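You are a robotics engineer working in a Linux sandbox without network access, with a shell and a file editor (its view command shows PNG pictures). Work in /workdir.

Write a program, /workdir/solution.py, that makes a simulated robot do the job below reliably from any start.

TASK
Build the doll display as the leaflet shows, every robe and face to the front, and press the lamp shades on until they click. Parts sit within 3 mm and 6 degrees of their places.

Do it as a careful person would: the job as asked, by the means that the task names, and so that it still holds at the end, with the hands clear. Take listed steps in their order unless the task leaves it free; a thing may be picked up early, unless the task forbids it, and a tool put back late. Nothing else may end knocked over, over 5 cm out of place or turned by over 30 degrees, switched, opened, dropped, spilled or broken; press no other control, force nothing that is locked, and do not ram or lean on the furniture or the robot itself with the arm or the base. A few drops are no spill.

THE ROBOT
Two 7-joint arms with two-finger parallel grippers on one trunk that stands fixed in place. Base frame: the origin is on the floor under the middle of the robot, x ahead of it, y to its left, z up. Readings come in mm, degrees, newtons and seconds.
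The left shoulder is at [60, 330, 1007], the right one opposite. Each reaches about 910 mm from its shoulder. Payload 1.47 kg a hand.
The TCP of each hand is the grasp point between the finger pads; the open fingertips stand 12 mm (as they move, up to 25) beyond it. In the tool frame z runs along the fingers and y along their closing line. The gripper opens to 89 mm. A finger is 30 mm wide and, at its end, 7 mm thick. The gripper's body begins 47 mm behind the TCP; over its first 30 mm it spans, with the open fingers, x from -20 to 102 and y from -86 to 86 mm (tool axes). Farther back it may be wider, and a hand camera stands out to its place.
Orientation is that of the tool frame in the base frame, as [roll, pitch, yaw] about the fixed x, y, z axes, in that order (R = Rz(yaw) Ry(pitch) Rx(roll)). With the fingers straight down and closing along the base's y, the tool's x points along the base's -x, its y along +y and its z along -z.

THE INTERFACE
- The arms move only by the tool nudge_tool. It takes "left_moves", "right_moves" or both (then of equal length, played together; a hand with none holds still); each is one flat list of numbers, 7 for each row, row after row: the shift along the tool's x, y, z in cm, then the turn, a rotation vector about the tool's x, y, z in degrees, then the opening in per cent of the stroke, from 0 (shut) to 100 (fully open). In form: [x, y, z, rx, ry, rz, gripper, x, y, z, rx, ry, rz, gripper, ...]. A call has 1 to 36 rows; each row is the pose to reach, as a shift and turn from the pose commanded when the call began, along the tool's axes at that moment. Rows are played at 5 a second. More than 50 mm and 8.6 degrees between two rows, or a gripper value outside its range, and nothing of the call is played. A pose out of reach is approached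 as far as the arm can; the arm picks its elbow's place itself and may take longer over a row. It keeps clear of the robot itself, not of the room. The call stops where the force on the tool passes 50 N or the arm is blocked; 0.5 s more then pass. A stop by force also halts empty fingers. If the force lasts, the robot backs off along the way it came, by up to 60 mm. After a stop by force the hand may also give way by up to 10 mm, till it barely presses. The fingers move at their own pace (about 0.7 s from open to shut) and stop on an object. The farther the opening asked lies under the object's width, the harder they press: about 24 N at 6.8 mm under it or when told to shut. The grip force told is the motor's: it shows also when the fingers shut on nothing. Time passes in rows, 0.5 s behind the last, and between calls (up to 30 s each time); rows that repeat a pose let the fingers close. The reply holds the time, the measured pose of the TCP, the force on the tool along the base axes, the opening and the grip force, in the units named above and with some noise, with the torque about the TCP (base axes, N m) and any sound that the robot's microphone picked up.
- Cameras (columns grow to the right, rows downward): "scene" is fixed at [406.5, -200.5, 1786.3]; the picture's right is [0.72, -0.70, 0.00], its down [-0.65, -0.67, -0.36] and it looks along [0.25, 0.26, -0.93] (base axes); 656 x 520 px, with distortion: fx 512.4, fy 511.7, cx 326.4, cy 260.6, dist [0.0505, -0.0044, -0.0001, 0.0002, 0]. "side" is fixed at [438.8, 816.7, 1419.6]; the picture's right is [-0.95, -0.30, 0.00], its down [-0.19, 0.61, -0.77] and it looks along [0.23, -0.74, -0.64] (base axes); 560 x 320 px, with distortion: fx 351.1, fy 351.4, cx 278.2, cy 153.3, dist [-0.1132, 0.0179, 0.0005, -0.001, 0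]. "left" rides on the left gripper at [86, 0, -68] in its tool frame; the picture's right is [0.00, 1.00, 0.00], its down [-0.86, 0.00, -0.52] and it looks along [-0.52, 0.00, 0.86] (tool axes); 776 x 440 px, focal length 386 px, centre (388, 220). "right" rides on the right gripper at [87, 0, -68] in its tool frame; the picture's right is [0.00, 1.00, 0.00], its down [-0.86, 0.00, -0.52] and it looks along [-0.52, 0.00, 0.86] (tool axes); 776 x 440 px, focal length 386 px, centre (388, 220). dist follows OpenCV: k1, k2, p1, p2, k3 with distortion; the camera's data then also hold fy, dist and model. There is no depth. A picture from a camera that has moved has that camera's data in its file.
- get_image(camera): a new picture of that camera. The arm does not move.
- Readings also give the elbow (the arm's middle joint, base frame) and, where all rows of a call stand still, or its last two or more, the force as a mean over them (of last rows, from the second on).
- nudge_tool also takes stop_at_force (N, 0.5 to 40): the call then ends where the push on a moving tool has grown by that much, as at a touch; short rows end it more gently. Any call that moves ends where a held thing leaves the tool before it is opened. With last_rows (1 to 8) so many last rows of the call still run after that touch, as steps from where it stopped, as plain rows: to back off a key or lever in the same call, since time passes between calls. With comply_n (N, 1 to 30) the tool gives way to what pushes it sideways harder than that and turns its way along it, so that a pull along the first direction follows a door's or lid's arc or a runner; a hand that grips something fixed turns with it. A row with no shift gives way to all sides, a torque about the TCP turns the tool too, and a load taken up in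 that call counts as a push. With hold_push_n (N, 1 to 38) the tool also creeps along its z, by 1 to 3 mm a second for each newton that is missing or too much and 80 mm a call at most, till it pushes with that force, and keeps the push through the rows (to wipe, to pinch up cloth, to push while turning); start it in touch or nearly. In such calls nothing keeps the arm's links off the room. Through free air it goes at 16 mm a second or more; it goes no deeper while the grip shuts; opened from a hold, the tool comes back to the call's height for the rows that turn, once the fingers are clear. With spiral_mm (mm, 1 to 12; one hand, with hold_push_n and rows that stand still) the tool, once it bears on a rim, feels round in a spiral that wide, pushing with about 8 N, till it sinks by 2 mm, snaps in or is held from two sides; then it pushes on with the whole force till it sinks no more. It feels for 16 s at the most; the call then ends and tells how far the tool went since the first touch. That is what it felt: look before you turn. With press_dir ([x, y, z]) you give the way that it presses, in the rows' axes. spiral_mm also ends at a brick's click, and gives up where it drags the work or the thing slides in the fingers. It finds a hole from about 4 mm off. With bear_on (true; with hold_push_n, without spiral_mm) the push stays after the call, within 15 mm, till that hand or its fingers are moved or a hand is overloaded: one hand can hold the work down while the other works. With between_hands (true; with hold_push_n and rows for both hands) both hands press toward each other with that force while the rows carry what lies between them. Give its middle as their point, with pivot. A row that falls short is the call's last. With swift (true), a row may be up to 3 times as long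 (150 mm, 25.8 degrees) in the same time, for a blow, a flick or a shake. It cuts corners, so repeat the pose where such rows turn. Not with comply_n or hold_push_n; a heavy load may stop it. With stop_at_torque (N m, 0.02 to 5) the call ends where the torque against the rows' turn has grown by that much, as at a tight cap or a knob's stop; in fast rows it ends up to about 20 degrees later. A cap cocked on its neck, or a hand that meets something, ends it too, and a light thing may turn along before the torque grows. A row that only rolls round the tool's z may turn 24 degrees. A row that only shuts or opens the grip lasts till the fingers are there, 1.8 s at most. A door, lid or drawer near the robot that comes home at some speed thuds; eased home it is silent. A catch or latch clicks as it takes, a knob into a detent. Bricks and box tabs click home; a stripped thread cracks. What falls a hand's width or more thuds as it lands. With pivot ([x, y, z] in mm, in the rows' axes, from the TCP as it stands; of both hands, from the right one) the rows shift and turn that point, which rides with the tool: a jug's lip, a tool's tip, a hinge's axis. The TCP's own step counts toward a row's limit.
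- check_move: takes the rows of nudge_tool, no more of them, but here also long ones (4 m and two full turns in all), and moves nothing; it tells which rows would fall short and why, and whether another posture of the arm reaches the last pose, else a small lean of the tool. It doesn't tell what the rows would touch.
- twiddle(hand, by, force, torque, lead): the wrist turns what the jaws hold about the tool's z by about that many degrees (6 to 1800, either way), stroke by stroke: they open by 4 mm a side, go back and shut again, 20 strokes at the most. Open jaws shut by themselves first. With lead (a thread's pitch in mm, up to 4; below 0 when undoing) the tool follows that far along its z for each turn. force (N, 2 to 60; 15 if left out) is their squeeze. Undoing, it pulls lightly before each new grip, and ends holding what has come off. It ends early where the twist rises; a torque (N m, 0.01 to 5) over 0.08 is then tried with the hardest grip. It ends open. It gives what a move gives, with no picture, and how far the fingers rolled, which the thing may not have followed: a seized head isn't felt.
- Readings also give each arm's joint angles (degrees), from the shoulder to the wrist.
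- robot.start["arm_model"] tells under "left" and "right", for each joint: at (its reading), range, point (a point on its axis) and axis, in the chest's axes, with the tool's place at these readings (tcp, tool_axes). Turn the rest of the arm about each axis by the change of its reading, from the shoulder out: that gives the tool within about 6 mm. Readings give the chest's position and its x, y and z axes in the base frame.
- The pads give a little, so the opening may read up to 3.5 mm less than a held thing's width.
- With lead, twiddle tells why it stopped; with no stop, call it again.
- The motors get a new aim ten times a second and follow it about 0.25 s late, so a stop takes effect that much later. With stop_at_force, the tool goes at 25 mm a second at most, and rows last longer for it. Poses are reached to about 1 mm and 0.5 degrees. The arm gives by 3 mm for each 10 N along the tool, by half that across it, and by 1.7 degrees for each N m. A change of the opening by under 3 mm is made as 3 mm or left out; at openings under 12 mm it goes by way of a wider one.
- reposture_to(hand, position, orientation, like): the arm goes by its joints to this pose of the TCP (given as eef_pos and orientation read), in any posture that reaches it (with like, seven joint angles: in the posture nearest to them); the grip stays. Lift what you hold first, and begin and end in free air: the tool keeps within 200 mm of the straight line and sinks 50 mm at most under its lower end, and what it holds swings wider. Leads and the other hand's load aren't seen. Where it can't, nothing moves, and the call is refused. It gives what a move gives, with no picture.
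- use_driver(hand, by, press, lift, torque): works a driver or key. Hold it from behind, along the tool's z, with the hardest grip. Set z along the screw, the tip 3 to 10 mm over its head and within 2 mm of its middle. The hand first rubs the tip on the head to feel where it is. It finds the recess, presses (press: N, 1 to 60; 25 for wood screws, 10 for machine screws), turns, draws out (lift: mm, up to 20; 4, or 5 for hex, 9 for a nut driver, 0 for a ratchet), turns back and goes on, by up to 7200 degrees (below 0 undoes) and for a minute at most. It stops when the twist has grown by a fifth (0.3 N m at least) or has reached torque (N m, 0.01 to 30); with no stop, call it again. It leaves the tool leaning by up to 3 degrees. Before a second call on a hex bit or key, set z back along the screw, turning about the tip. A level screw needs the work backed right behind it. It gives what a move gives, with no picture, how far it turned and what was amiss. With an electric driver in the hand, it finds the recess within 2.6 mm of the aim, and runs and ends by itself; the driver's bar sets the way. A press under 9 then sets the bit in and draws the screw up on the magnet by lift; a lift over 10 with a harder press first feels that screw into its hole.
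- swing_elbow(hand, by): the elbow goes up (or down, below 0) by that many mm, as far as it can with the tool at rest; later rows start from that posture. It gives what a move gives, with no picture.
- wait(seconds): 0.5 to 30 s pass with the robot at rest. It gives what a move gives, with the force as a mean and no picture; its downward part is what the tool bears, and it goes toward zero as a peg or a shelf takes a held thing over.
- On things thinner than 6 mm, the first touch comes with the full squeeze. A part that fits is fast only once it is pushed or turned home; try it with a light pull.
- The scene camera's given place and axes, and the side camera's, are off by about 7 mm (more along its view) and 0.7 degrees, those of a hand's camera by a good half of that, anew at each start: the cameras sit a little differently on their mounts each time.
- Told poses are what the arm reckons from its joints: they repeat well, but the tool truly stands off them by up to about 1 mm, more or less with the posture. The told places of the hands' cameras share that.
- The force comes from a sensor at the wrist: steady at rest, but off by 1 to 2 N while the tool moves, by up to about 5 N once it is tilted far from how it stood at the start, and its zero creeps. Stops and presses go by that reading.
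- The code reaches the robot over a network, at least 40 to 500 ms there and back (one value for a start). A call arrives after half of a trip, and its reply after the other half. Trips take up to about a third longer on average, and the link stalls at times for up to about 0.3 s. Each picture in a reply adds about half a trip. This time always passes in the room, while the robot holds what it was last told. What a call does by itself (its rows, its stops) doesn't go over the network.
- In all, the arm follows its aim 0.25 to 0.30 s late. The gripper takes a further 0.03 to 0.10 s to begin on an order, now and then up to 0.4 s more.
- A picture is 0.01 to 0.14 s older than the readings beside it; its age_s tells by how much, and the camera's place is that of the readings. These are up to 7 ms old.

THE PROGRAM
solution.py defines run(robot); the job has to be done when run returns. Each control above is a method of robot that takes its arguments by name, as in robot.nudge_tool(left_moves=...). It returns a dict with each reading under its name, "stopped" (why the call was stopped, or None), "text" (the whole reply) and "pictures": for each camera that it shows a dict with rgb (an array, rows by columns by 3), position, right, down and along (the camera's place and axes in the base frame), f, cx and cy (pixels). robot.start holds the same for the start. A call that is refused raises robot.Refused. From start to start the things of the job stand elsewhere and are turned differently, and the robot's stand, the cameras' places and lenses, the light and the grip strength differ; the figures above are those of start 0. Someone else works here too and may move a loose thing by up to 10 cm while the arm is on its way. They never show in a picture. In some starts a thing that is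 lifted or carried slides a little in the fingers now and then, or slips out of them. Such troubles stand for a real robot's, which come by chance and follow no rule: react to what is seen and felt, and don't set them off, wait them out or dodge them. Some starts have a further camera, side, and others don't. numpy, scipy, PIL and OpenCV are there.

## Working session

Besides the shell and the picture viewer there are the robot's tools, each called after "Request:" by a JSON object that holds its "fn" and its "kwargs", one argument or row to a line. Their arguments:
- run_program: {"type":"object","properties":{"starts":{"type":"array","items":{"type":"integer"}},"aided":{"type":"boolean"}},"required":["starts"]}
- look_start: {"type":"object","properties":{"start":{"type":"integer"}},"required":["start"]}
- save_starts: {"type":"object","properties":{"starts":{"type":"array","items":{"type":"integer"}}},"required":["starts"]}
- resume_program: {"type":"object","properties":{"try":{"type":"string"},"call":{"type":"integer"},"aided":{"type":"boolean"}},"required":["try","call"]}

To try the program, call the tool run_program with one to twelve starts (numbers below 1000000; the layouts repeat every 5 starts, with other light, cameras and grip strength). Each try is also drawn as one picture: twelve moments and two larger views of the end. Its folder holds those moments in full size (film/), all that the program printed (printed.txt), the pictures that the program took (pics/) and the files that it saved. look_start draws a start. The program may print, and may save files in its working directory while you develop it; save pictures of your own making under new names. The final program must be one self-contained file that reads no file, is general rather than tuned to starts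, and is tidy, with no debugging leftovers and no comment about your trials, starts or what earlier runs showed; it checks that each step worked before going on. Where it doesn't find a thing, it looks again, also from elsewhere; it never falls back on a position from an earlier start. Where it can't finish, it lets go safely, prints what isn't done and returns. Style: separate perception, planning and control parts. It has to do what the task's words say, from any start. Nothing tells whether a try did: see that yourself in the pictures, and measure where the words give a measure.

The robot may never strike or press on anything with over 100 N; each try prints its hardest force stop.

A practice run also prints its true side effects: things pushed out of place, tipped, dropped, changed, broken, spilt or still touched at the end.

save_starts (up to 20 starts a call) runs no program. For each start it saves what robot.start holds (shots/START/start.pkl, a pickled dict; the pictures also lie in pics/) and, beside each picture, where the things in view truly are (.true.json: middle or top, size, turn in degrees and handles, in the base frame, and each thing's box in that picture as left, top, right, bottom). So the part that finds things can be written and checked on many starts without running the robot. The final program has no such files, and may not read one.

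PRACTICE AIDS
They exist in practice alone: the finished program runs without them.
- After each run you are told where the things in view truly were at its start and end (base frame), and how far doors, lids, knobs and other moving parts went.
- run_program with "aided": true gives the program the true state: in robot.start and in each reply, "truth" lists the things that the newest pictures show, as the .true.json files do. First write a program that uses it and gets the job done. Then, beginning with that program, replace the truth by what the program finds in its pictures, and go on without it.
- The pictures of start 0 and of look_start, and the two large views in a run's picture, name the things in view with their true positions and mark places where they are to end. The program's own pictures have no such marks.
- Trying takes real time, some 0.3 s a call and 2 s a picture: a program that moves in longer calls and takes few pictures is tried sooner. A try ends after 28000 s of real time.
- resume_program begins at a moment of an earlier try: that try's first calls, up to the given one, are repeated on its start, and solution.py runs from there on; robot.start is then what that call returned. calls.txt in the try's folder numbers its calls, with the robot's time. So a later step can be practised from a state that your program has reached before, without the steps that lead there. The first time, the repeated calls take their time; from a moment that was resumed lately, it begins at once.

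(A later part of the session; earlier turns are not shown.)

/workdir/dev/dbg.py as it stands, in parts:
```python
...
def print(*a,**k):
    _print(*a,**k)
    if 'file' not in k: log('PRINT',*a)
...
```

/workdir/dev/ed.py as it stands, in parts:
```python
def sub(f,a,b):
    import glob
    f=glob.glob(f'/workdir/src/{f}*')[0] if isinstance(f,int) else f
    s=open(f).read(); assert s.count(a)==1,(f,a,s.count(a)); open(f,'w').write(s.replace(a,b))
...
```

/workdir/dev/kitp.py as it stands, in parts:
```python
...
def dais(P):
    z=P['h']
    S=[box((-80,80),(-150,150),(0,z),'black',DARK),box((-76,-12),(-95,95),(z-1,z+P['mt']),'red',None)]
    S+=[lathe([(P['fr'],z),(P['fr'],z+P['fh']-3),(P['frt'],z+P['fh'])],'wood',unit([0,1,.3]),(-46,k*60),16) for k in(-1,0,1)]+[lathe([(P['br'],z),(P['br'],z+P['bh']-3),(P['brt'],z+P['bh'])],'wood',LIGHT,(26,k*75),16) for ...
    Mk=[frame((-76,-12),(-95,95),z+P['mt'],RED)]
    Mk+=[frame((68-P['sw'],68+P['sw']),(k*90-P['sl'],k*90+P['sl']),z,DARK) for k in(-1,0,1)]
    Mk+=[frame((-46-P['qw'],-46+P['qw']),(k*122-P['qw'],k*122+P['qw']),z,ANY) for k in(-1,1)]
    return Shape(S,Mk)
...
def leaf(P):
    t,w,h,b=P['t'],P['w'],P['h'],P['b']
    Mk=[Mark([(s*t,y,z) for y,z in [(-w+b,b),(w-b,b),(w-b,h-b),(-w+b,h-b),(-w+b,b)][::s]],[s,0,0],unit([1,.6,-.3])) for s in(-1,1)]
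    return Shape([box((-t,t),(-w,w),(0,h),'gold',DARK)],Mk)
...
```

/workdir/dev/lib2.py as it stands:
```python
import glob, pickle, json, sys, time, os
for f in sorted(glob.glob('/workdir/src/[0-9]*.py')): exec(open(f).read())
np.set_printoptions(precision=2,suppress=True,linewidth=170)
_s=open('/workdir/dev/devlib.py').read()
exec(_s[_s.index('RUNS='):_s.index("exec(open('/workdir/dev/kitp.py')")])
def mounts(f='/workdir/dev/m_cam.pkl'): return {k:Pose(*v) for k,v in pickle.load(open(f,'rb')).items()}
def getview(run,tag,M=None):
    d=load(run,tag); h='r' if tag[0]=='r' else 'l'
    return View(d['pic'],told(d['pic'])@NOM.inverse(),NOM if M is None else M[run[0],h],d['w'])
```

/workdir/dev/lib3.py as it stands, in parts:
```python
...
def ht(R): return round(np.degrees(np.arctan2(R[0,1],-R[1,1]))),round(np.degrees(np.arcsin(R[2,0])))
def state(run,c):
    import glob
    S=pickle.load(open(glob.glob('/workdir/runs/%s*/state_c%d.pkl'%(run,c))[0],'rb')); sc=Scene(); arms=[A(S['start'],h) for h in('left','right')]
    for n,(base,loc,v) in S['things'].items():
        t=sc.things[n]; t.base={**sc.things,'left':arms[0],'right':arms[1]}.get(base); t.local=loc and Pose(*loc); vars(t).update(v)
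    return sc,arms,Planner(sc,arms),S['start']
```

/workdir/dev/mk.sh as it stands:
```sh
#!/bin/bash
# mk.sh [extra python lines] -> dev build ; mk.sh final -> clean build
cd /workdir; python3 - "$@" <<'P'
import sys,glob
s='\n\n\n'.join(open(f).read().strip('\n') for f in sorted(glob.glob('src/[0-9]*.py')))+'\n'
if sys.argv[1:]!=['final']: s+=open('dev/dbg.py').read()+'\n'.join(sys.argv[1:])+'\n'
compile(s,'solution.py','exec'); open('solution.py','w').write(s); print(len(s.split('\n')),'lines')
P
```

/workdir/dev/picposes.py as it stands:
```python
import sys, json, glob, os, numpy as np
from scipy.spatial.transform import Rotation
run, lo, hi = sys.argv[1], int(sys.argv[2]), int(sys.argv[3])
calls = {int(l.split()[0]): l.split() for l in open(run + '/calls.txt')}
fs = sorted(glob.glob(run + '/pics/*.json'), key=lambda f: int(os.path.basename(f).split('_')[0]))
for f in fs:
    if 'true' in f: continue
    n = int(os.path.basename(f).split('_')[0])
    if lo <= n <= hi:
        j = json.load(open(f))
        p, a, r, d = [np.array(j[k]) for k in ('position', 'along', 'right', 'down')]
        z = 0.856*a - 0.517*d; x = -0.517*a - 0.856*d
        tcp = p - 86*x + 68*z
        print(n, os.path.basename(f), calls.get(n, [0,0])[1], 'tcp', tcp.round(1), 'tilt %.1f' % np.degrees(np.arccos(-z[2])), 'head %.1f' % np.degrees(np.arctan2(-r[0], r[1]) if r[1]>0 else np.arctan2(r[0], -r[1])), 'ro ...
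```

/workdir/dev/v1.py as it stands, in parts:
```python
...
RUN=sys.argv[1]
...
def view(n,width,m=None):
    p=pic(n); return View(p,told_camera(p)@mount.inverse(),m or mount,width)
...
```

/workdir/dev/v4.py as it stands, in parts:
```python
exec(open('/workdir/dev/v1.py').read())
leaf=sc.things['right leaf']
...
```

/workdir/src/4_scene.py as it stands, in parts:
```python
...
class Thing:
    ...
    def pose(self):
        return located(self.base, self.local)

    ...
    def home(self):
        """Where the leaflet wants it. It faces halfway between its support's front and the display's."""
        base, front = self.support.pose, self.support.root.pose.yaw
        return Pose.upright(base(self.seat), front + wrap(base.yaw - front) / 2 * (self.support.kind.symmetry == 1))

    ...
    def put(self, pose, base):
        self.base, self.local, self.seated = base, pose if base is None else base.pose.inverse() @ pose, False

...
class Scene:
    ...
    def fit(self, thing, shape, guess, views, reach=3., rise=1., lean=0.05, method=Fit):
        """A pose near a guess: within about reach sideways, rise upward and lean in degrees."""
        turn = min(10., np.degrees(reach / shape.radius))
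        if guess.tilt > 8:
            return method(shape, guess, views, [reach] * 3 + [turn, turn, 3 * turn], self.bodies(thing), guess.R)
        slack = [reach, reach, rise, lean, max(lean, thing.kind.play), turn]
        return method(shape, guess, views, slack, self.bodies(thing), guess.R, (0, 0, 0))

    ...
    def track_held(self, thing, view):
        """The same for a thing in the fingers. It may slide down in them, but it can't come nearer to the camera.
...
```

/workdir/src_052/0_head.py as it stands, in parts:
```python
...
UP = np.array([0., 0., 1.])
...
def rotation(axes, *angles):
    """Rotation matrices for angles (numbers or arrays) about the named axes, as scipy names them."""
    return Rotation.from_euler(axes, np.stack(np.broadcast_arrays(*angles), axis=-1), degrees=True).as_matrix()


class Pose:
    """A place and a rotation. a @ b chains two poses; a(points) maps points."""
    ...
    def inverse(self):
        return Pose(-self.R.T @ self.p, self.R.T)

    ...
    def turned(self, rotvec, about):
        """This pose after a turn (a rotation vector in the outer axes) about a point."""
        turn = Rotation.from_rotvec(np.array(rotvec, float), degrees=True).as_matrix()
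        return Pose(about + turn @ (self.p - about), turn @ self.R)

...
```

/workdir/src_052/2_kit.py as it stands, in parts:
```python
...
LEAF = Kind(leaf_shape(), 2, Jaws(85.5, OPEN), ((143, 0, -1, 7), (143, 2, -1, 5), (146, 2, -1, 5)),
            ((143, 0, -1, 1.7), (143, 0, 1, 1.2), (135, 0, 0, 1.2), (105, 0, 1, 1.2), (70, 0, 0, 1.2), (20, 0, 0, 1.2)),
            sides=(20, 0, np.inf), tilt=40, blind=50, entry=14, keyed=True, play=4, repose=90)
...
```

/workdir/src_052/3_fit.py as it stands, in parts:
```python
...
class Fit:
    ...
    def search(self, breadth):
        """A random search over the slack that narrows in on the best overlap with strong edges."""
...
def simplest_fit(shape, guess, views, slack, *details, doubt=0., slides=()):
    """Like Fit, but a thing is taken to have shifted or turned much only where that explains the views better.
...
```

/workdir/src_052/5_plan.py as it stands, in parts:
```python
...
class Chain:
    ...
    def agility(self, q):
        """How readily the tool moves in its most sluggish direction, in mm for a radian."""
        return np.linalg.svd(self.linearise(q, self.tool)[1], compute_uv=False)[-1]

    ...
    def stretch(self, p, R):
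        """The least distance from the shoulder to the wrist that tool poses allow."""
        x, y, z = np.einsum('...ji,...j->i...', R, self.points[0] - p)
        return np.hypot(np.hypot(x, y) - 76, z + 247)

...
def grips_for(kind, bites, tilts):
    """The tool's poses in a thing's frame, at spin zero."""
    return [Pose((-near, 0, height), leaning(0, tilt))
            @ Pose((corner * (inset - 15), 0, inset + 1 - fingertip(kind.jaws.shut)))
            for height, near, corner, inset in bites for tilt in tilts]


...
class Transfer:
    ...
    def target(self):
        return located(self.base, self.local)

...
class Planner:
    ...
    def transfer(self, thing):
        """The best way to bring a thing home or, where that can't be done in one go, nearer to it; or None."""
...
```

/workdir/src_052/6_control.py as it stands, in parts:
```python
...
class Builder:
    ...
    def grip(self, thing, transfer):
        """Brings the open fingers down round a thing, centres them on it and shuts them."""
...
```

```bash
cd /workdir; cat dev/lib3.py | head -50; sed -n 912,938p runs/052_start121/calls.txt | tr '\n' ';'; grep -n "blind" src/*.py
```

```text
exec(open('/workdir/dev/lib2.py').read())
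class A:
    def __init__(s,st,h):
        s.hand=h; s.side=1 if h=='left' else -1; s.chain=Chain(st,h); s.width=OPEN
        s.pose=Pose(st[h+'_eef_pos'],rotation('xyz',*st[h+'_orientation'])); s.joints=np.radians(st[h+'_joint angles'])
def ht(R): return round(np.degrees(np.arctan2(R[0,1],-R[1,1]))),round(np.degrees(np.arcsin(R[2,0])))
def state(run,c):
    import glob
    S=pickle.load(open(glob.glob('/workdir/runs/%s*/state_c%d.pkl'%(run,c))[0],'rb')); sc=Scene(); arms=[A(S['start'],h) for h in('left','right')]
    for n,(base,loc,v) in S['things'].items():
        t=sc.things[n]; t.base={**sc.things,'left':arms[0],'right':arms[1]}.get(base); t.local=loc and Pose(*loc); vars(t).update(v)
    return sc,arms,Planner(sc,arms),S['start']
912 1753.8 s check_move;913 1756.6 s nudge_tool;914 1757.1 s get_image;915 1758.8 s nudge_tool;916 1760.6 s nudge_tool;917 1761.1 s get_image;918 1763.2 s nudge_tool;919 1765.0 s nudge_tool;920 1768.1 s nudge_tool;921 1768.6 s get_image;922 1769.6 s check_move;923 1773.6 s nudge_tool;924 1777.9 s reposture_to;925 1780.0 s reposture_to;926 1782.3 s reposture_to;927 1782.9 s check_move;928 1783.3 s check_move;929 1783.8 s check_move;930 1785.5 s nudge_tool;931 1786.9 s nudge_tool;932 1789.9 s reposture_to;933 1792.4 s reposture_to;934 1793.0 s check_move;935 1795.1 s nudge_tool;936 1795.6 s check_move;937 1798.4 s nudge_tool;938 1799.7 s nudge_tool;src/2_kit.py:138:    blind: float = None        # the lean that shows it edge on
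src/2_kit.py:181:            sides=(20, 0, np.inf), tilt=40, blind=50, entry=14, keyed=True, play=4, repose=90)
src/5_plan.py:259:        bites, tilts = kind.bites, [tilt for tilt in range(-45, 70, 5) if tilt != kind.blind]
```

```bash
cd /workdir; cat > /tmp/e.py <<'E'
exec(open('/workdir/dev/ed.py').read())
sub(2,"    blind: float = None        # the lean that shows it edge on","    blind: tuple = ()          # the leans that show it edge on")
sub(2,"blind=50,","blind=(50, 55),")
sub(5,"if tilt != kind.blind]","if tilt not in kind.blind]")
E
cat dev/ed.py; python3 /tmp/e.py; cat > dev/v5.py <<'E'
exec(open('/workdir/dev/lib3.py').read())
import re
np.set_printoptions(precision=0,suppress=True,linewidth=200)
for run in sys.argv[1:]:
    for name in ('right leaf','left leaf','middle leaf'):
        c=[int(re.search(r' c(\d+)\]',l).group(1)) for l in open('/workdir/runs/%s/log.txt'%run) if '===== %s 1'%name in l][0]
        sc,arms,pl,st=state(run,c); t=sc.things[name]; out=[]
        for blind in ((50,),(50,55)):
            object.__setattr__(LEAF,'blind',blind)
            r=pl.transfer(t); a,b=t.pose@r.grip,r.target@r.grip
            out.append('%s %s->%s %s grip %s sink %.0f str %d %d ag %d'%(r.arm.hand,ht(a.R),ht(b.R),r.base.name,r.grip.p,r.sink,r.arm.chain.stretch(a.p,a.R),r.arm.chain.stretch(b.p,b.R),r.arm.chain.agility(r.posture)))
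        print(run,name,'\n    '+'\n    '.join(out) if out[0]!=out[1] else 'same '+out[0],flush=True)
E
OMP_NUM_THREADS=1 python3 dev/v5.py 050_start114 050_start115 050_start116 050_start117 050_start118 049_start109 049_start111 049_start108
```

```text
def sub(f,a,b):
    import glob
    f=glob.glob(f'/workdir/src/{f}*')[0] if isinstance(f,int) else f
    s=open(f).read(); assert s.count(a)==1,(f,a,s.count(a)); open(f,'w').write(s.replace(a,b))
def span(f,a,b,new):
    import glob
    f=glob.glob(f'/workdir/src/{f}*')[0] if isinstance(f,int) else f
    s=open(f).read(); assert s.count(a)==1,(f,a,s.count(a)); i=s.index(a); j=s.index(b,i) if b else len(s); open(f,'w').write(s[:i]+new+s[j:])
050_start114 right leaf 
    left (-88, 52)->(5, 55) dais grip [  0.  -0. 153.] sink 0 str 601 602 ag 67
    left (-88, 42)->(5, 45) dais grip [ -2.   0. 153.] sink 0 str 599 621 ag 68
050_start114 left leaf same left (91, 37)->(5, 40) dais grip [  3.   0. 152.] sink 0 str 607 545 ag 63
050_start114 middle leaf same left (-88, 43)->(5, 47) dais grip [ -1.   0. 155.] sink 8 str 611 551 ag 60
050_start115 right leaf same left (-91, 42)->(-2, 45) dais grip [ -2.   0. 153.] sink 0 str 602 590 ag 66
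050_start115 left leaf same left (88, 37)->(-2, 40) dais grip [  3.   0. 152.] sink 0 str 600 538 ag 67
050_start115 middle leaf same left (88, 42)->(-2, 52) dais grip [ -0.   0. 155.] sink 8 str 611 520 ag 60
050_start116 right leaf 
    left (-86, 52)->(2, 55) dais grip [  0.  -0. 153.] sink 0 str 572 600 ag 81
    left (-86, 42)->(2, 45) dais grip [ -2.   0. 153.] sink 0 str 572 619 ag 81
050_start116 left leaf same left (-86, 43)->(2, 40) dais grip [ -3.   0. 152.] sink 0 str 589 550 ag 73
050_start116 middle leaf same left (-86, 48)->(2, 52) dais grip [  0.  -0. 155.] sink 8 str 581 541 ag 77
050_start117 right leaf same left (-91, 42)->(-1, 45) dais grip [ -2.   0. 153.] sink 0 str 601 609 ag 66
050_start117 left leaf same left (89, 37)->(-1, 40) dais grip [  3.   0. 152.] sink 0 str 604 557 ag 65
050_start117 middle leaf same left (89, 42)->(-1, 52) dais grip [ -0.   0. 155.] sink 8 str 615 539 ag 57
050_start118 right leaf same left (77, 48)->(-2, 45) dais grip [  2.   0. 153.] sink 0 str 605 602 ag 64
050_start118 left leaf same left (77, 37)->(-2, 40) dais grip [  3.   0. 152.] sink 0 str 602 550 ag 67
050_start118 middle leaf same left (77, 37)->(-3, 47) dais grip [  1.   0. 158.] sink 8 str 601 542 ag 67
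049_start109 right leaf 
    left (-88, 52)->(5, 55) dais grip [  0.  -0. 153.] sink 0 str 600 602 ag 67
    left (-88, 42)->(5, 45) dais grip [ -2.   0. 153.] sink 0 str 598 621 ag 68
049_start109 left leaf same left (92, 37)->(5, 40) dais grip [  3.   0. 152.] sink 0 str 606 546 ag 64
049_start109 middle leaf same left (-88, 43)->(5, 47) dais grip [ -1.   0. 158.] sink 8 str 611 551 ag 60
049_start111 right leaf 
    left (-86, 52)->(3, 55) dais grip [  0.  -0. 153.] sink 0 str 572 601 ag 81
    left (-86, 42)->(3, 45) dais grip [ -2.   0. 153.] sink 0 str 572 620 ag 81
049_start111 left leaf same left (-86, 43)->(2, 40) dais grip [ -3.   0. 152.] sink 0 str 589 549 ag 73
049_start111 middle leaf same left (-86, 43)->(2, 47) dais grip [ -1.   0. 155.] sink 8 str 579 553 ag 78
049_start108 right leaf same left (77, 48)->(-3, 45) dais grip [  2.   0. 153.] sink 0 str 605 602 ag 64
049_start108 left leaf same left (77, 37)->(-2, 40) dais grip [  3.   0. 152.] sink 0 str 601 549 ag 67
049_start108 middle leaf same left (77, 42)->(-3, 52) dais grip [ -0.   0. 155.] sink 8 str 599 531 ag 68
```

```bash
cd /workdir; cat runs/052_start119/printed.txt runs/052_start123/printed.txt; OMP_NUM_THREADS=1 python3 dev/picposes.py runs/052_start119 300 2000 | awk '$7>890 || 1' | cut -c1-90 | sed -n 1,48p; OMP_NUM_THREADS=1 python3 dev/picposes.py runs/052_start119 300 2000 | tail -8
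```

```text
green body: the green body isn't where it was
303 303_right.json 476.4 tcp [765.  -44.3 896.3] tilt 45.6 head 5.1 roll -0.2
311 311_right.json 489.5 tcp [763.4 -43.9 904.5] tilt 44.8 head 5.0 roll 0.2
318 318_left.json 497.0 tcp [725.6 269.3 938.8] tilt 51.8 head -88.2 roll 0.2
321 321_left.json 506.7 tcp [726.5 268.1 899. ] tilt 52.3 head -88.2 roll -0.1
326 326_left.json 512.8 tcp [726.  277.  921.2] tilt 55.3 head -88.1 roll 0.2
332 332_left.json 525.3 tcp [ 769.3  -23.3 1051.7] tilt 55.7 head 5.6 roll -0.0
336 336_left.json 529.7 tcp [807.4 -18.3 920.7] tilt 55.3 head 5.6 roll 0.1
342 342_left.json 537.8 tcp [808.2 -18.2 935.7] tilt 55.6 head 5.4 roll -0.0
345 345_left.json 542.0 tcp [801.7 -18.7 957.9] tilt 45.1 head 5.0 roll 0.3
352 352_left.json 553.6 tcp [809.2 -18.7 936.5] tilt 44.9 head 5.0 roll 0.2
355 355_left.json 561.3 tcp [801.6 -19.1 958.1] tilt 44.7 head 5.1 roll 0.0
363 363_left.json 577.5 tcp [807.9 -18.5 936.4] tilt 45.1 head 5.1 roll -0.1
366 366_left.json 579.2 tcp [802.8 -19.  957.8] tilt 45.0 head 5.1 roll -0.1
373 373_left.json 588.7 tcp [795.9 -20.  935.6] tilt 44.9 head 5.1 roll 0.0
380 380_left.json 603.4 tcp [722.3 378.7 936.3] tilt 36.9 head -88.0 roll -0.0
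383 383_left.json 609.1 tcp [723.1 378.8 898.1] tilt 36.9 head -87.9 roll -0.1
387 387_left.json 612.9 tcp [723.4 371.1 920. ] tilt 39.9 head -88.0 roll -0.1
390 390_left.json 616.6 tcp [ 756.3  157.8 1058.1] tilt 40.1 head 5.0 roll 0.3
395 395_left.json 628.2 tcp [794.6 161.9 918.6] tilt 40.1 head 5.6 roll 0.2
400 400_left.json 634.0 tcp [795.  161.9 934.9] tilt 40.2 head 5.5 roll 0.2
406 406_left.json 647.2 tcp [724.5 329.6 936.2] tilt 47.8 head -88.2 roll 0.1
409 409_left.json 649.2 tcp [724.1 329.3 900.8] tilt 47.8 head -88.2 roll 0.1
413 413_left.json 656.5 tcp [724.7 322.  923.8] tilt 44.9 head -88.2 roll -0.1
417 417_left.json 665.8 tcp [ 742.2   66.  1060.8] tilt 51.7 head 5.1 roll 0.3
421 421_left.json 668.0 tcp [782.1  71.  922. ] tilt 51.5 head 5.2 roll 0.2
426 426_left.json 682.2 tcp [782.4  70.5 936.5] tilt 51.6 head 5.3 roll 0.2
432 432_left.json 688.3 tcp [801.2 -18.7 957.7] tilt 45.0 head 5.3 roll 0.1
440 440_left.json 703.1 tcp [796.  -19.3 936.2] tilt 45.0 head 5.3 roll 0.1
443 443_left.json 709.1 tcp [793.8  70.2 958.9] tilt 44.7 head 5.1 roll -0.2
450 450_left.json 718.5 tcp [787.5  71.1 936.3] tilt 44.9 head 5.2 roll 0.1
453 453_left.json 721.9 tcp [802.2 -18.3 958. ] tilt 44.9 head 5.2 roll 0.1
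461 461_left.json 734.9 tcp [806.7 -17.4 936.3] tilt 44.9 head 5.2 roll 0.1
464 464_left.json 738.4 tcp [802.9 -18.1 958.7] tilt 44.9 head 5.2 roll 0.1
471 471_left.json 746.3 tcp [798.  -19.5 936.2] tilt 44.7 head 5.2 roll -0.2
477 477_right.json 757.1 tcp [ 814.4 -224.8  813.9] tilt 39.8 head 3.3 roll 0.1
481 481_right.json 762.3 tcp [ 815.1 -225.3  768.4] tilt 39.8 head 3.3 roll 0.1
485 485_right.json 766.2 tcp [ 815.3 -225.2  788.1] tilt 39.8 head 3.3 roll 0.1
488 488_right.json 770.4 tcp [640.6 130.1 804.8] tilt 39.4 head -12.7 roll 0.3
492 492_right.json 775.1 tcp [680.4 120.1 805.6] tilt 39.5 head -12.7 roll 0.3
497 497_right.json 783.3 tcp [679.3 119.1 834.8] tilt 39.8 head -12.7 roll 0.7
503 503_right.json 792.5 tcp [ 603.6 -140.2  814.5] tilt 45.0 head 42.7 roll -0.1
507 507_right.json 797.6 tcp [ 603.7 -140.5  768.2] tilt 44.9 head 41.7 roll -0.0
511 511_right.json 803.5 tcp [ 604.  -140.5  787.4] tilt 45.0 head 41.7 roll -0.0
514 514_right.json 806.7 tcp [665.5  21.  809.5] tilt 44.4 head 59.2 roll 0.2
518 518_right.json 814.0 tcp [685.6  55.1 806.2] tilt 44.6 head 59.3 roll 0.1
523 523_right.json 817.5 tcp [685.   54.6 834.6] tilt 44.8 head 59.4 roll 0.1
529 529_right.json 828.0 tcp [ 633.6 -337.5  814.8] tilt 44.9 head 68.6 roll -0.2
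532 532_right.json 831.9 tcp [ 632.7 -338.4  768.8] tilt 44.9 head 69.1 roll -0.2
666 666_left.json 0 tcp [559.4 466.6 810.5] tilt 39.7 head 43.4 roll -0.1
670 670_left.json 0 tcp [656.  -70.7 828.3] tilt 39.5 head 14.1 roll 0.4
674 674_left.json 0 tcp [694.5 -61.  822.7] tilt 39.1 head 13.9 roll 0.2
679 679_left.json 0 tcp [694.4 -60.6 857.1] tilt 38.8 head 13.9 roll 0.6
686 686_left.json 0 tcp [625.8 180.  923.1] tilt 60.0 head -24.9 roll 0.2
693 693_left.json 0 tcp [618.7  53.8 918.7] tilt 62.0 head 0.0 roll 0.1
700 700_left.json 0 tcp [630.4 -25.7 923.2] tilt 60.0 head 10.0 roll 0.1
704 704_left.json 0 tcp [728.   77.5 974.1] tilt 39.7 head -9.8 roll 0.2
```

View /workdir/runs/052_start119/film.png

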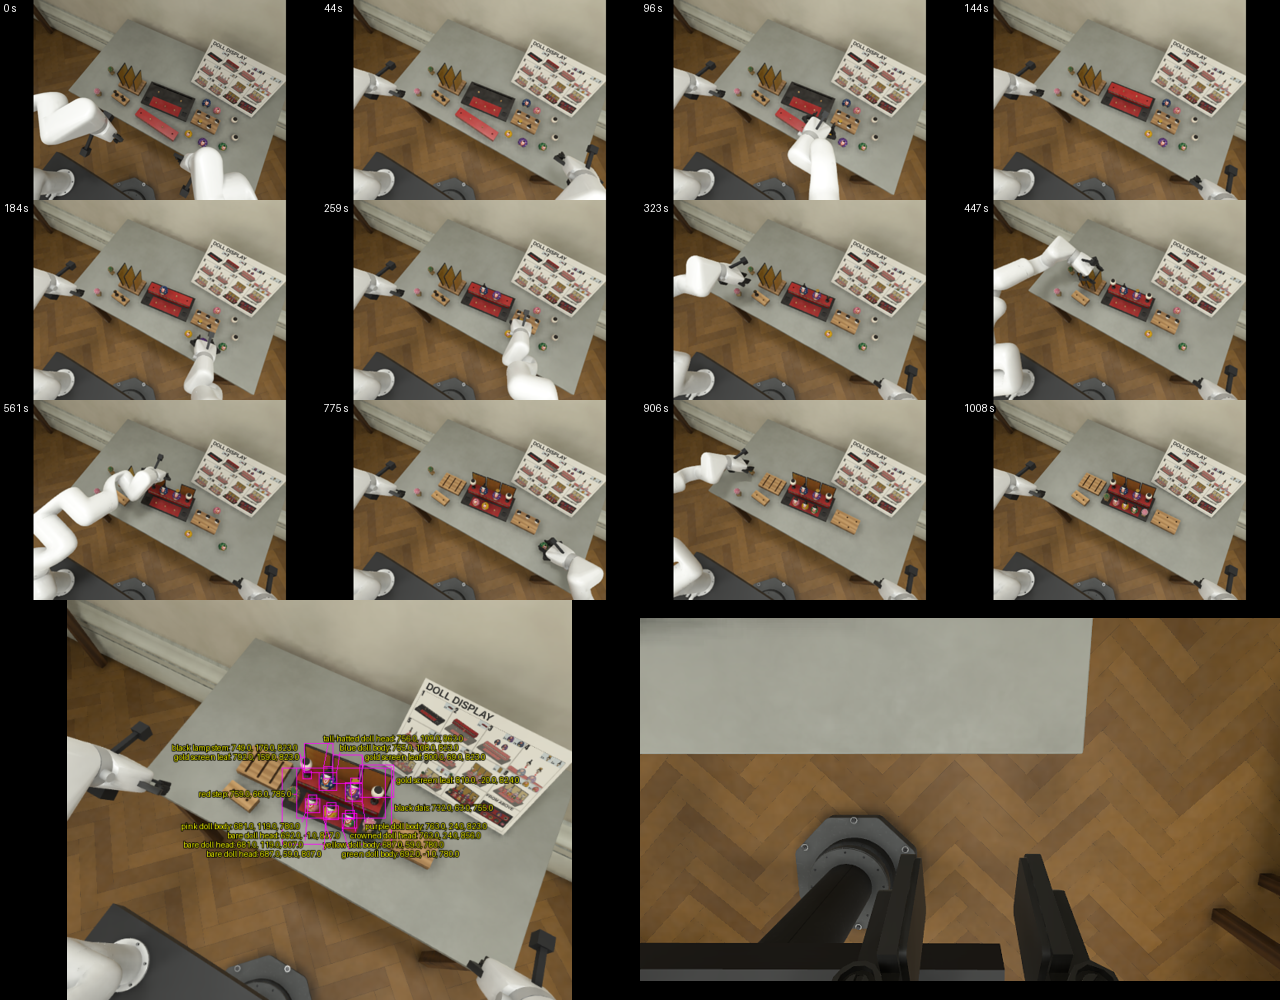

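```bash
cd /workdir; python3 - <<'E'
from PIL import Image
r='runs/052_start119/pics/'
ims=[Image.open(r+'%d_left.png'%n).crop((0,220,776,440)) for n in (342,352,363,373,432,440,461,471)]+[Image.open(r+'%d_left.png'%n) for n in (700,704)]
o=Image.new('RGB',(776*2,220*4+440))
for i,im in enumerate(ims): o.paste(im,((i%2)*776,(i//2)*220))
o.save('/tmp/m.png')
E
cat > dev/v6.py <<'E'
exec(open('/workdir/dev/v1.py').read())
name=sys.argv[2]; leaf=sc.things[name]
for t in sc.parts[:12]: t.base=t.support; t.put(t.home,t.support); t.seated=True
print('home',leaf.home.p,leaf.home(77*UP))
for n in map(int,sys.argv[3:]):
    v=view(n,88.8,M); out=[]
    for lean in (0,-2.5,2.5):
        leaf.put(leaf.home@Pose(R=rotation('xyz',0,lean,0)),leaf.support)
        f=sc.fit(leaf,leaf.shape,leaf.pose,[v],method=simplest_fit,reach=0.5,rise=0.05)
        out.append('%.2f/%d lean %.2f mid %s'%(f.score,f.count,np.degrees(f.pose.R[0,2]),leaf.home.inverse()(f.pose(77*UP))[:2]))
    print(n,' | '.join(out))
E
OMP_NUM_THREADS=1 python3 dev/v6.py 052_start119 'right leaf' 342 345 352 355 363 366 373 426 432 440 450 453 461 464 471 693 700 704
```

```text
True
0.9428571428571428 [ 84.7  -1.8 -65. ] [732.7  66.1 739.3] 5.196216873180047
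home [808.6 -17.4 745.2] [808.6 -17.4 822.2]
342 0.91/291 lean 2.54 mid [3.4 0. ] | 0.91/291 lean 2.54 mid [3.4 0. ] | 0.90/289 lean 2.54 mid [3.4 0. ]
345 0.94/185 lean 2.13 mid [ 2.9 -0. ] | 0.98/191 lean 2.26 mid [ 2.7 -0.2] | 0.98/191 lean 2.28 mid [ 2.7 -0.3]
352 0.96/252 lean 2.59 mid [ 3.5 -0.5] | 0.96/252 lean 2.58 mid [ 3.5 -0.5] | 0.97/255 lean 2.58 mid [ 3.5 -0.6]
355 0.91/179 lean 2.23 mid [ 3. -0.] | 0.91/179 lean 2.23 mid [ 3. -0.] | 0.95/186 lean 2.41 mid [ 2.8 -0. ]
363 0.79/256 lean -1.83 mid [-2.5  0. ] | 0.80/259 lean -1.83 mid [-2.5  0. ] | 0.82/269 lean -2.01 mid [-2.2  0. ]
366 0.76/205 lean -1.61 mid [-2.2 -0. ] | 0.76/206 lean -1.61 mid [-2.2 -0. ] | 0.76/206 lean -1.61 mid [-2.2 -0. ]
373 0.81/241 lean -1.70 mid [-2.  -0.6] | 0.80/239 lean -1.72 mid [-2.  -0.6] | 0.80/240 lean -1.70 mid [-2.  -0.6]
426 0.86/193 lean -1.28 mid [-2.3 -0.9] | 0.85/193 lean -1.40 mid [-2.1 -0.9] | 0.86/193 lean -1.27 mid [-2.3 -0.9]
432 0.73/198 lean -1.65 mid [-2.2 -0. ] | 0.73/198 lean -2.18 mid [-2.4 -0.5] | 0.69/200 lean -1.66 mid [-2.2 -0. ]
440 0.87/216 lean 1.11 mid [1.5 0. ] | 0.87/215 lean 1.11 mid [1.5 0. ] | 0.87/216 lean 1.11 mid [1.5 0. ]
450 0.58/169 lean 1.55 mid [2.1 0. ] | 0.91/188 lean 1.93 mid [ 1.6 -1.4] | 0.89/187 lean 0.74 mid [ 3.2 -1.4]
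453 0.88/198 lean 0.95 mid [ 1.3 -0. ] | 0.88/198 lean 0.95 mid [ 1.3 -0. ] | 0.88/198 lean 0.95 mid [ 1.3 -0. ]
461 0.76/245 lean -1.84 mid [-2.5 -0. ] | 0.76/245 lean -1.85 mid [-2.5 -0. ] | 0.76/245 lean -1.84 mid [-2.5 -0. ]
464 0.77/207 lean -1.49 mid [-1.8 -0.4] | 0.77/207 lean -1.54 mid [-1.8 -0.4] | 0.77/207 lean -1.49 mid [-1.8 -0.4]
471 0.87/215 lean 1.26 mid [ 1.7 -0. ] | 0.87/215 lean 1.26 mid [ 1.7 -0. ] | 0.87/214 lean 1.26 mid [ 1.7 -0. ]
693 0.74/144 lean -0.17 mid [-0.1  1.2] | 0.87/104 lean 2.46 mid [ 3.3 -0.1] | 0.81/99 lean 2.50 mid [ 3.4 -0. ]
700 0.69/162 lean 0.14 mid [ 0.2 -0. ] | 0.68/209 lean 2.58 mid [3.5 0. ] | 0.69/209 lean 2.58 mid [3.5 0. ]
704 0.85/223 lean 1.71 mid [ 2.3 -0.1] | 0.86/226 lean 1.71 mid [ 2.3 -0.1] | 0.88/231 lean 1.71 mid [ 2.3 -0. ]
```

View /tmp/m.png

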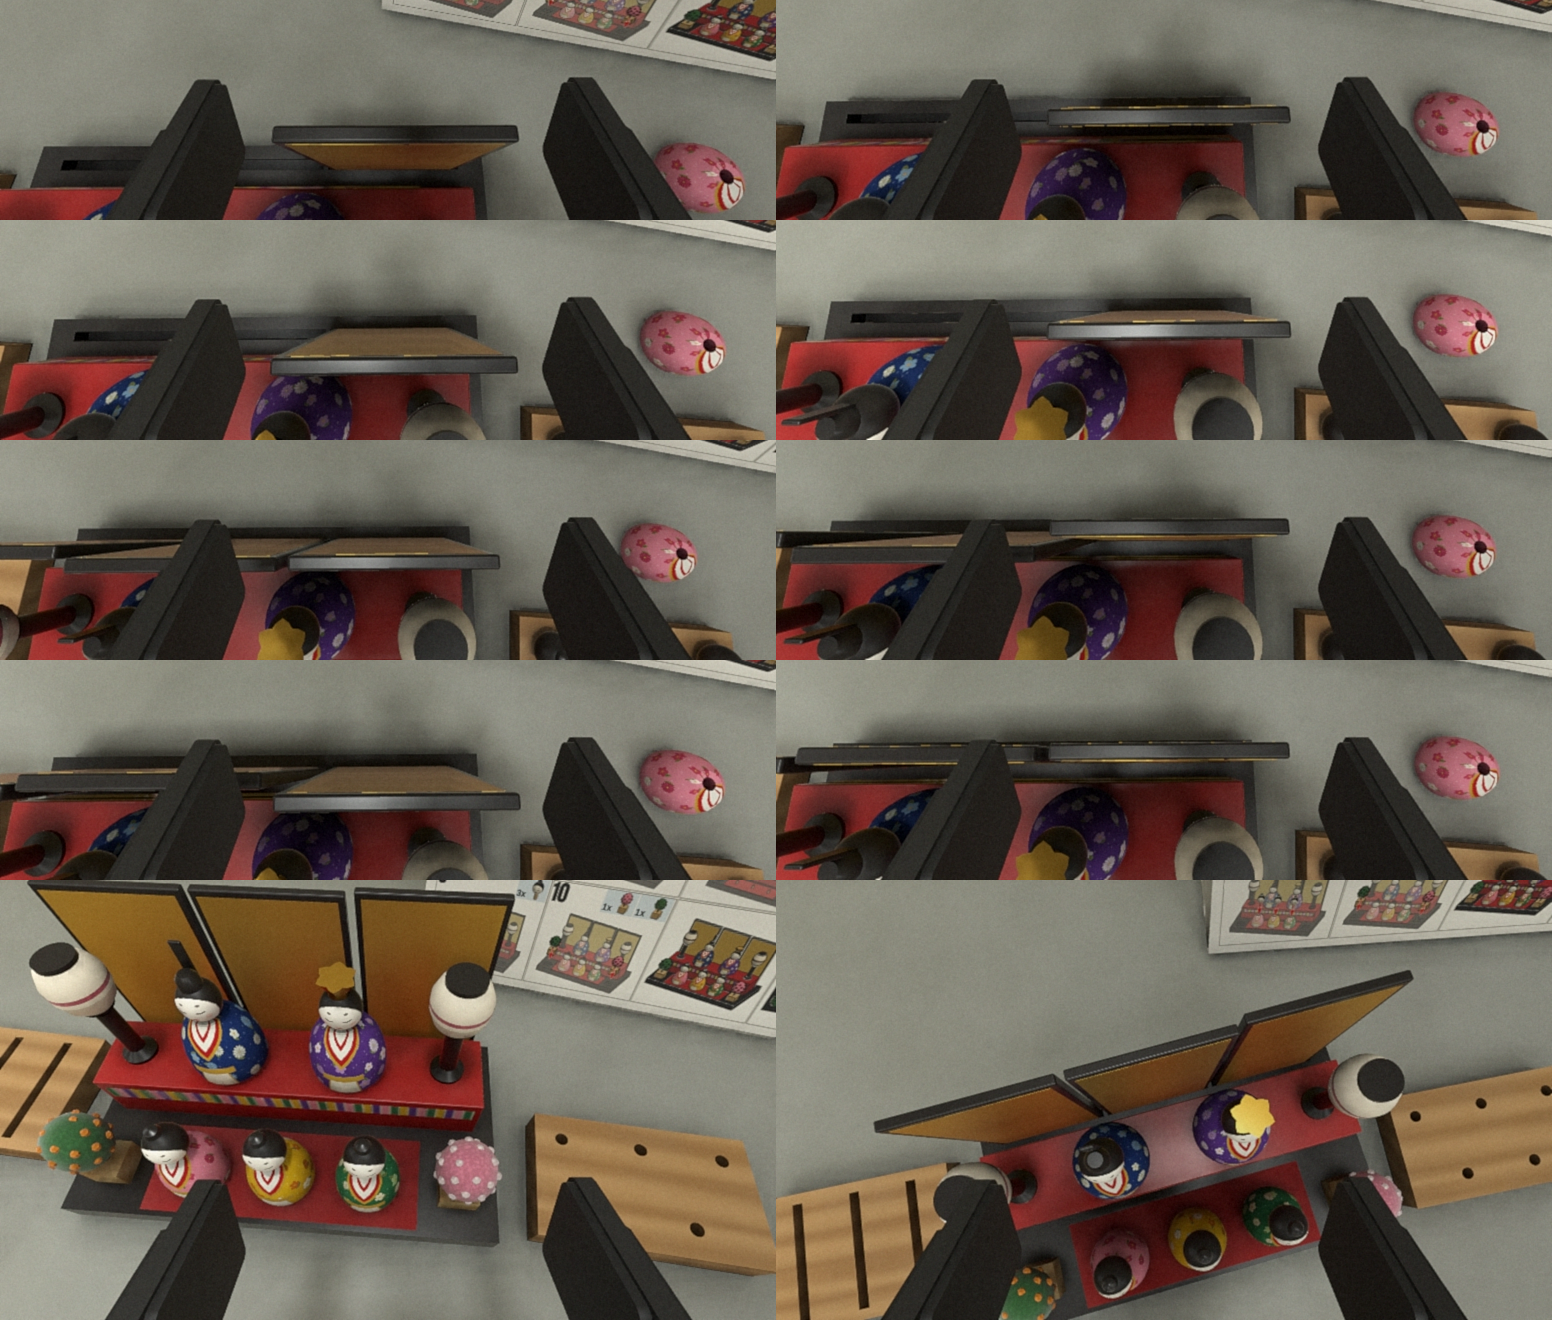

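```bash
cd /workdir; cat > dev/v7.py <<'E'
exec(open('/workdir/dev/v1.py').read())
leaf=sc.things['right leaf']
class A: pass
arm=A()
for n in nums:
    v=view(n,86,M); t=v.tool; tilt=np.degrees(np.arccos(-t.R[2,2])); loc=sc.dais.pose.inverse()(t.p)
    if not (915<t.p[2]<924 and loc[0]>50 and 60<abs(loc[1])<120 and tilt<50): continue
    g=grips_for(LEAF,LEAF.bites[:1],[5*round(tilt/5)])[0]; arm.pose=t
    leaf.base=arm; leaf.local=g.inverse(); sc.track_held(leaf,v); true=leaf.pose
    pivot=true.inverse()(t.p+8*t.R[:,2])*UP
    for doubt in (0.15,0.02):
        out=[]
        for a in (-3,-2,-1,-0.5,0,0.5,1,2,3):
            p=true.turned(a*t.R[:,1],true(pivot))
            f=simplest_fit(leaf.shape,p,[v],[3,.5,3,1,1.5,1],(),t.R,pivot,doubt=doubt,slides=(4,8,12))
            out.append('%5.1f(%.2f)'%((f.pose.p-true.p)[0],f.score))
        print(RUN[-3:],n,round(tilt),doubt,*out,flush=True)
E
export OMP_NUM_THREADS=1; (python3 dev/v7.py 052_start120; python3 dev/v7.py 052_start122) > /tmp/a.txt 2>&1 & (python3 dev/v7.py 052_start123; python3 dev/v7.py 052_start124) > /tmp/b.txt 2>&1; wait; cat /tmp/a.txt /tmp/b.txt
```

```text
True
0.9538083538083538 [ 87.7   4.8 -73.5] [714.1  62.3 739.5] -2.5060061149526844
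120 341 45 0.15  -8.7(0.88)  -4.7(0.75)  -0.1(0.83)  -0.1(0.83)  -0.0(0.91)   0.0(0.92)   0.1(0.92)  -0.0(0.92)   8.8(0.74)
120 341 45 0.02  -8.7(0.88)  -8.9(0.89)  -0.0(0.92)  -0.1(0.83)  -0.0(0.91)   0.0(0.92)   0.1(0.92)  -0.0(0.92)   0.0(0.92)
120 364 40 0.15  -8.1(0.67)  -5.4(0.67)  -0.1(0.87)  -0.0(0.92)   0.0(0.89)   0.0(0.87)   0.1(0.78)   0.1(0.84)   0.1(0.84)
120 364 40 0.02   0.1(0.84)   0.1(0.84)  -0.1(0.87)  -0.0(0.92)   0.0(0.89)   0.0(0.87)   0.1(0.86)   0.1(0.84)   0.1(0.84)
/workdir/dev/v7.py:6: RuntimeWarning: invalid value encountered in arccos
  v=view(n,86,M); t=v.tool; tilt=np.degrees(np.arccos(-t.R[2,2])); loc=sc.dais.pose.inverse()(t.p)
True
0.9544513457556936 [ 91.   -0.8 -73.1] [733.1  64.9 738.8] -1.295221816917996
122 340 45 0.15  -6.8(0.65)  -0.0(0.92)  -0.1(0.82)  -0.1(0.91)  -0.0(0.92)   0.0(0.92)   0.1(0.92)  -0.0(0.92)  -0.0(0.92)
122 340 45 0.02 -11.4(0.93)  -0.0(0.92)  -0.0(0.92)  -0.1(0.91)  -0.0(0.92)   0.0(0.92)   0.1(0.92)  -0.0(0.92)  -0.0(0.92)
122 366 40 0.15   0.0(0.84)   0.0(0.85)  -0.0(0.81)  -0.0(0.85)   0.0(0.84)   0.0(0.81)   0.1(0.91)   0.0(0.85)   9.6(0.68)
122 366 40 0.02   0.0(0.84)   0.0(0.85)  -0.0(0.81)  -0.0(0.85)   0.0(0.84)   0.0(0.81)   0.1(0.91)   0.0(0.85)   0.0(0.84)
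/workdir/dev/v7.py:6: RuntimeWarning: invalid value encountered in arccos
  v=view(n,86,M); t=v.tool; tilt=np.degrees(np.arccos(-t.R[2,2])); loc=sc.dais.pose.inverse()(t.p)
True
0.9537543510691199 [ 83.8  -2.2 -67.7] [725.3  56.6 739.3] -2.5188541783194283
123 339 45 0.15  -6.9(0.62)   0.0(0.87)  -0.1(0.73)  -0.0(0.87)   0.0(0.87)   0.1(0.87)   0.1(0.87)   0.0(0.87)   0.0(0.87)
123 339 45 0.02  -6.9(0.62)   0.0(0.87)   0.0(0.87)  -0.0(0.87)   0.0(0.87)   0.1(0.87)   0.1(0.87)   0.0(0.87)   0.0(0.87)
123 373 40 0.15   0.0(0.76)   0.0(0.76)  -0.0(0.76)  -0.0(0.76)   0.0(0.76)   0.0(0.75)   0.1(0.75)   0.0(0.76)   9.1(0.63)
123 373 40 0.02   0.0(0.76)   0.0(0.76)  -0.0(0.76)  -0.0(0.76)   0.0(0.76)   0.0(0.75)   0.1(0.75)   0.0(0.76)   0.0(0.76)
/workdir/dev/v7.py:6: RuntimeWarning: invalid value encountered in arccos
  v=view(n,86,M); t=v.tool; tilt=np.degrees(np.arccos(-t.R[2,2])); loc=sc.dais.pose.inverse()(t.p)
True
0.9585439838220424 [ 86.8  -2.2 -71.9] [733.7  62.2 740.3] 4.971915476209042
124 527 42 0.15  -3.8(0.85)  -3.8(0.86)  -3.7(0.86)  -3.6(0.86)  -3.6(0.87)   0.7(0.69)   2.2(0.69)  -3.7(0.86)  -3.7(0.86)
124 527 42 0.02  -3.8(0.85)  -3.8(0.86)  -3.7(0.86)  -3.6(0.86)  -3.6(0.87)  -3.7(0.86)  -3.7(0.86)  -3.7(0.86)  -3.7(0.86)
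```

```bash
cd /workdir; export OMP_NUM_THREADS=1; (ONLY=leaf python3 dev/u7.py 0 10 1.1 > /tmp/a.txt 2>&1 & ONLY=leaf python3 dev/u7.py 10 10 1.1 > /tmp/b.txt 2>&1; wait); cat /tmp/a.txt /tmp/b.txt | cut -c1-250; dev/mk.sh final; diff solution.py final_052.py
```

```text
0 dais [731  53  -5] [] 4s
1 dais [727  72  -4] [] 4s
2 dais [719  54   4] [] 4s
3 dais [714  52   4] [] 3s
4 dais [740  60   6] [] 4s
5 dais [736  68   0] [] 3s
6 dais [728  55  -1] [] 4s
7 dais [730  70   3] [] 4s
8 dais [721  73  -2] [] 4s
9 dais [738  53   1] [] 3s
10 dais [740  51   4] [] 4s
11 dais [715  59   1] [] 4s
12 dais [719  72  -3] [] 4s
13 dais [738  69   4] [] 4s
14 dais [737  56   2] [] 4s
15 dais [732  68  -1] [] 3s
16 dais [729  57  -5] [] 4s
17 dais [737  50   1] [] 4s
18 dais [723  65  -2] [] 4s
19 dais [724  71  -2] [] 3s
2126 lines
368c368
<     blind: tuple = ()          # the leans that show it edge on
---
>     blind: float = None        # the lean that shows it edge on
411c411
<             sides=(20, 0, np.inf), tilt=40, blind=(50, 55), entry=14, keyed=True, play=4, repose=90)
---
>             sides=(20, 0, np.inf), tilt=40, blind=50, entry=14, keyed=True, play=4, repose=90)
1510c1510
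<         bites, tilts = kind.bites, [tilt for tilt in range(-45, 70, 5) if tilt not in kind.blind]
---
>         bites, tilts = kind.bites, [tilt for tilt in range(-45, 70, 5) if tilt != kind.blind]
```

```bash
cd /workdir; cp solution.py final_053.py; cp -r src src_053
```

```text
(no output)
```

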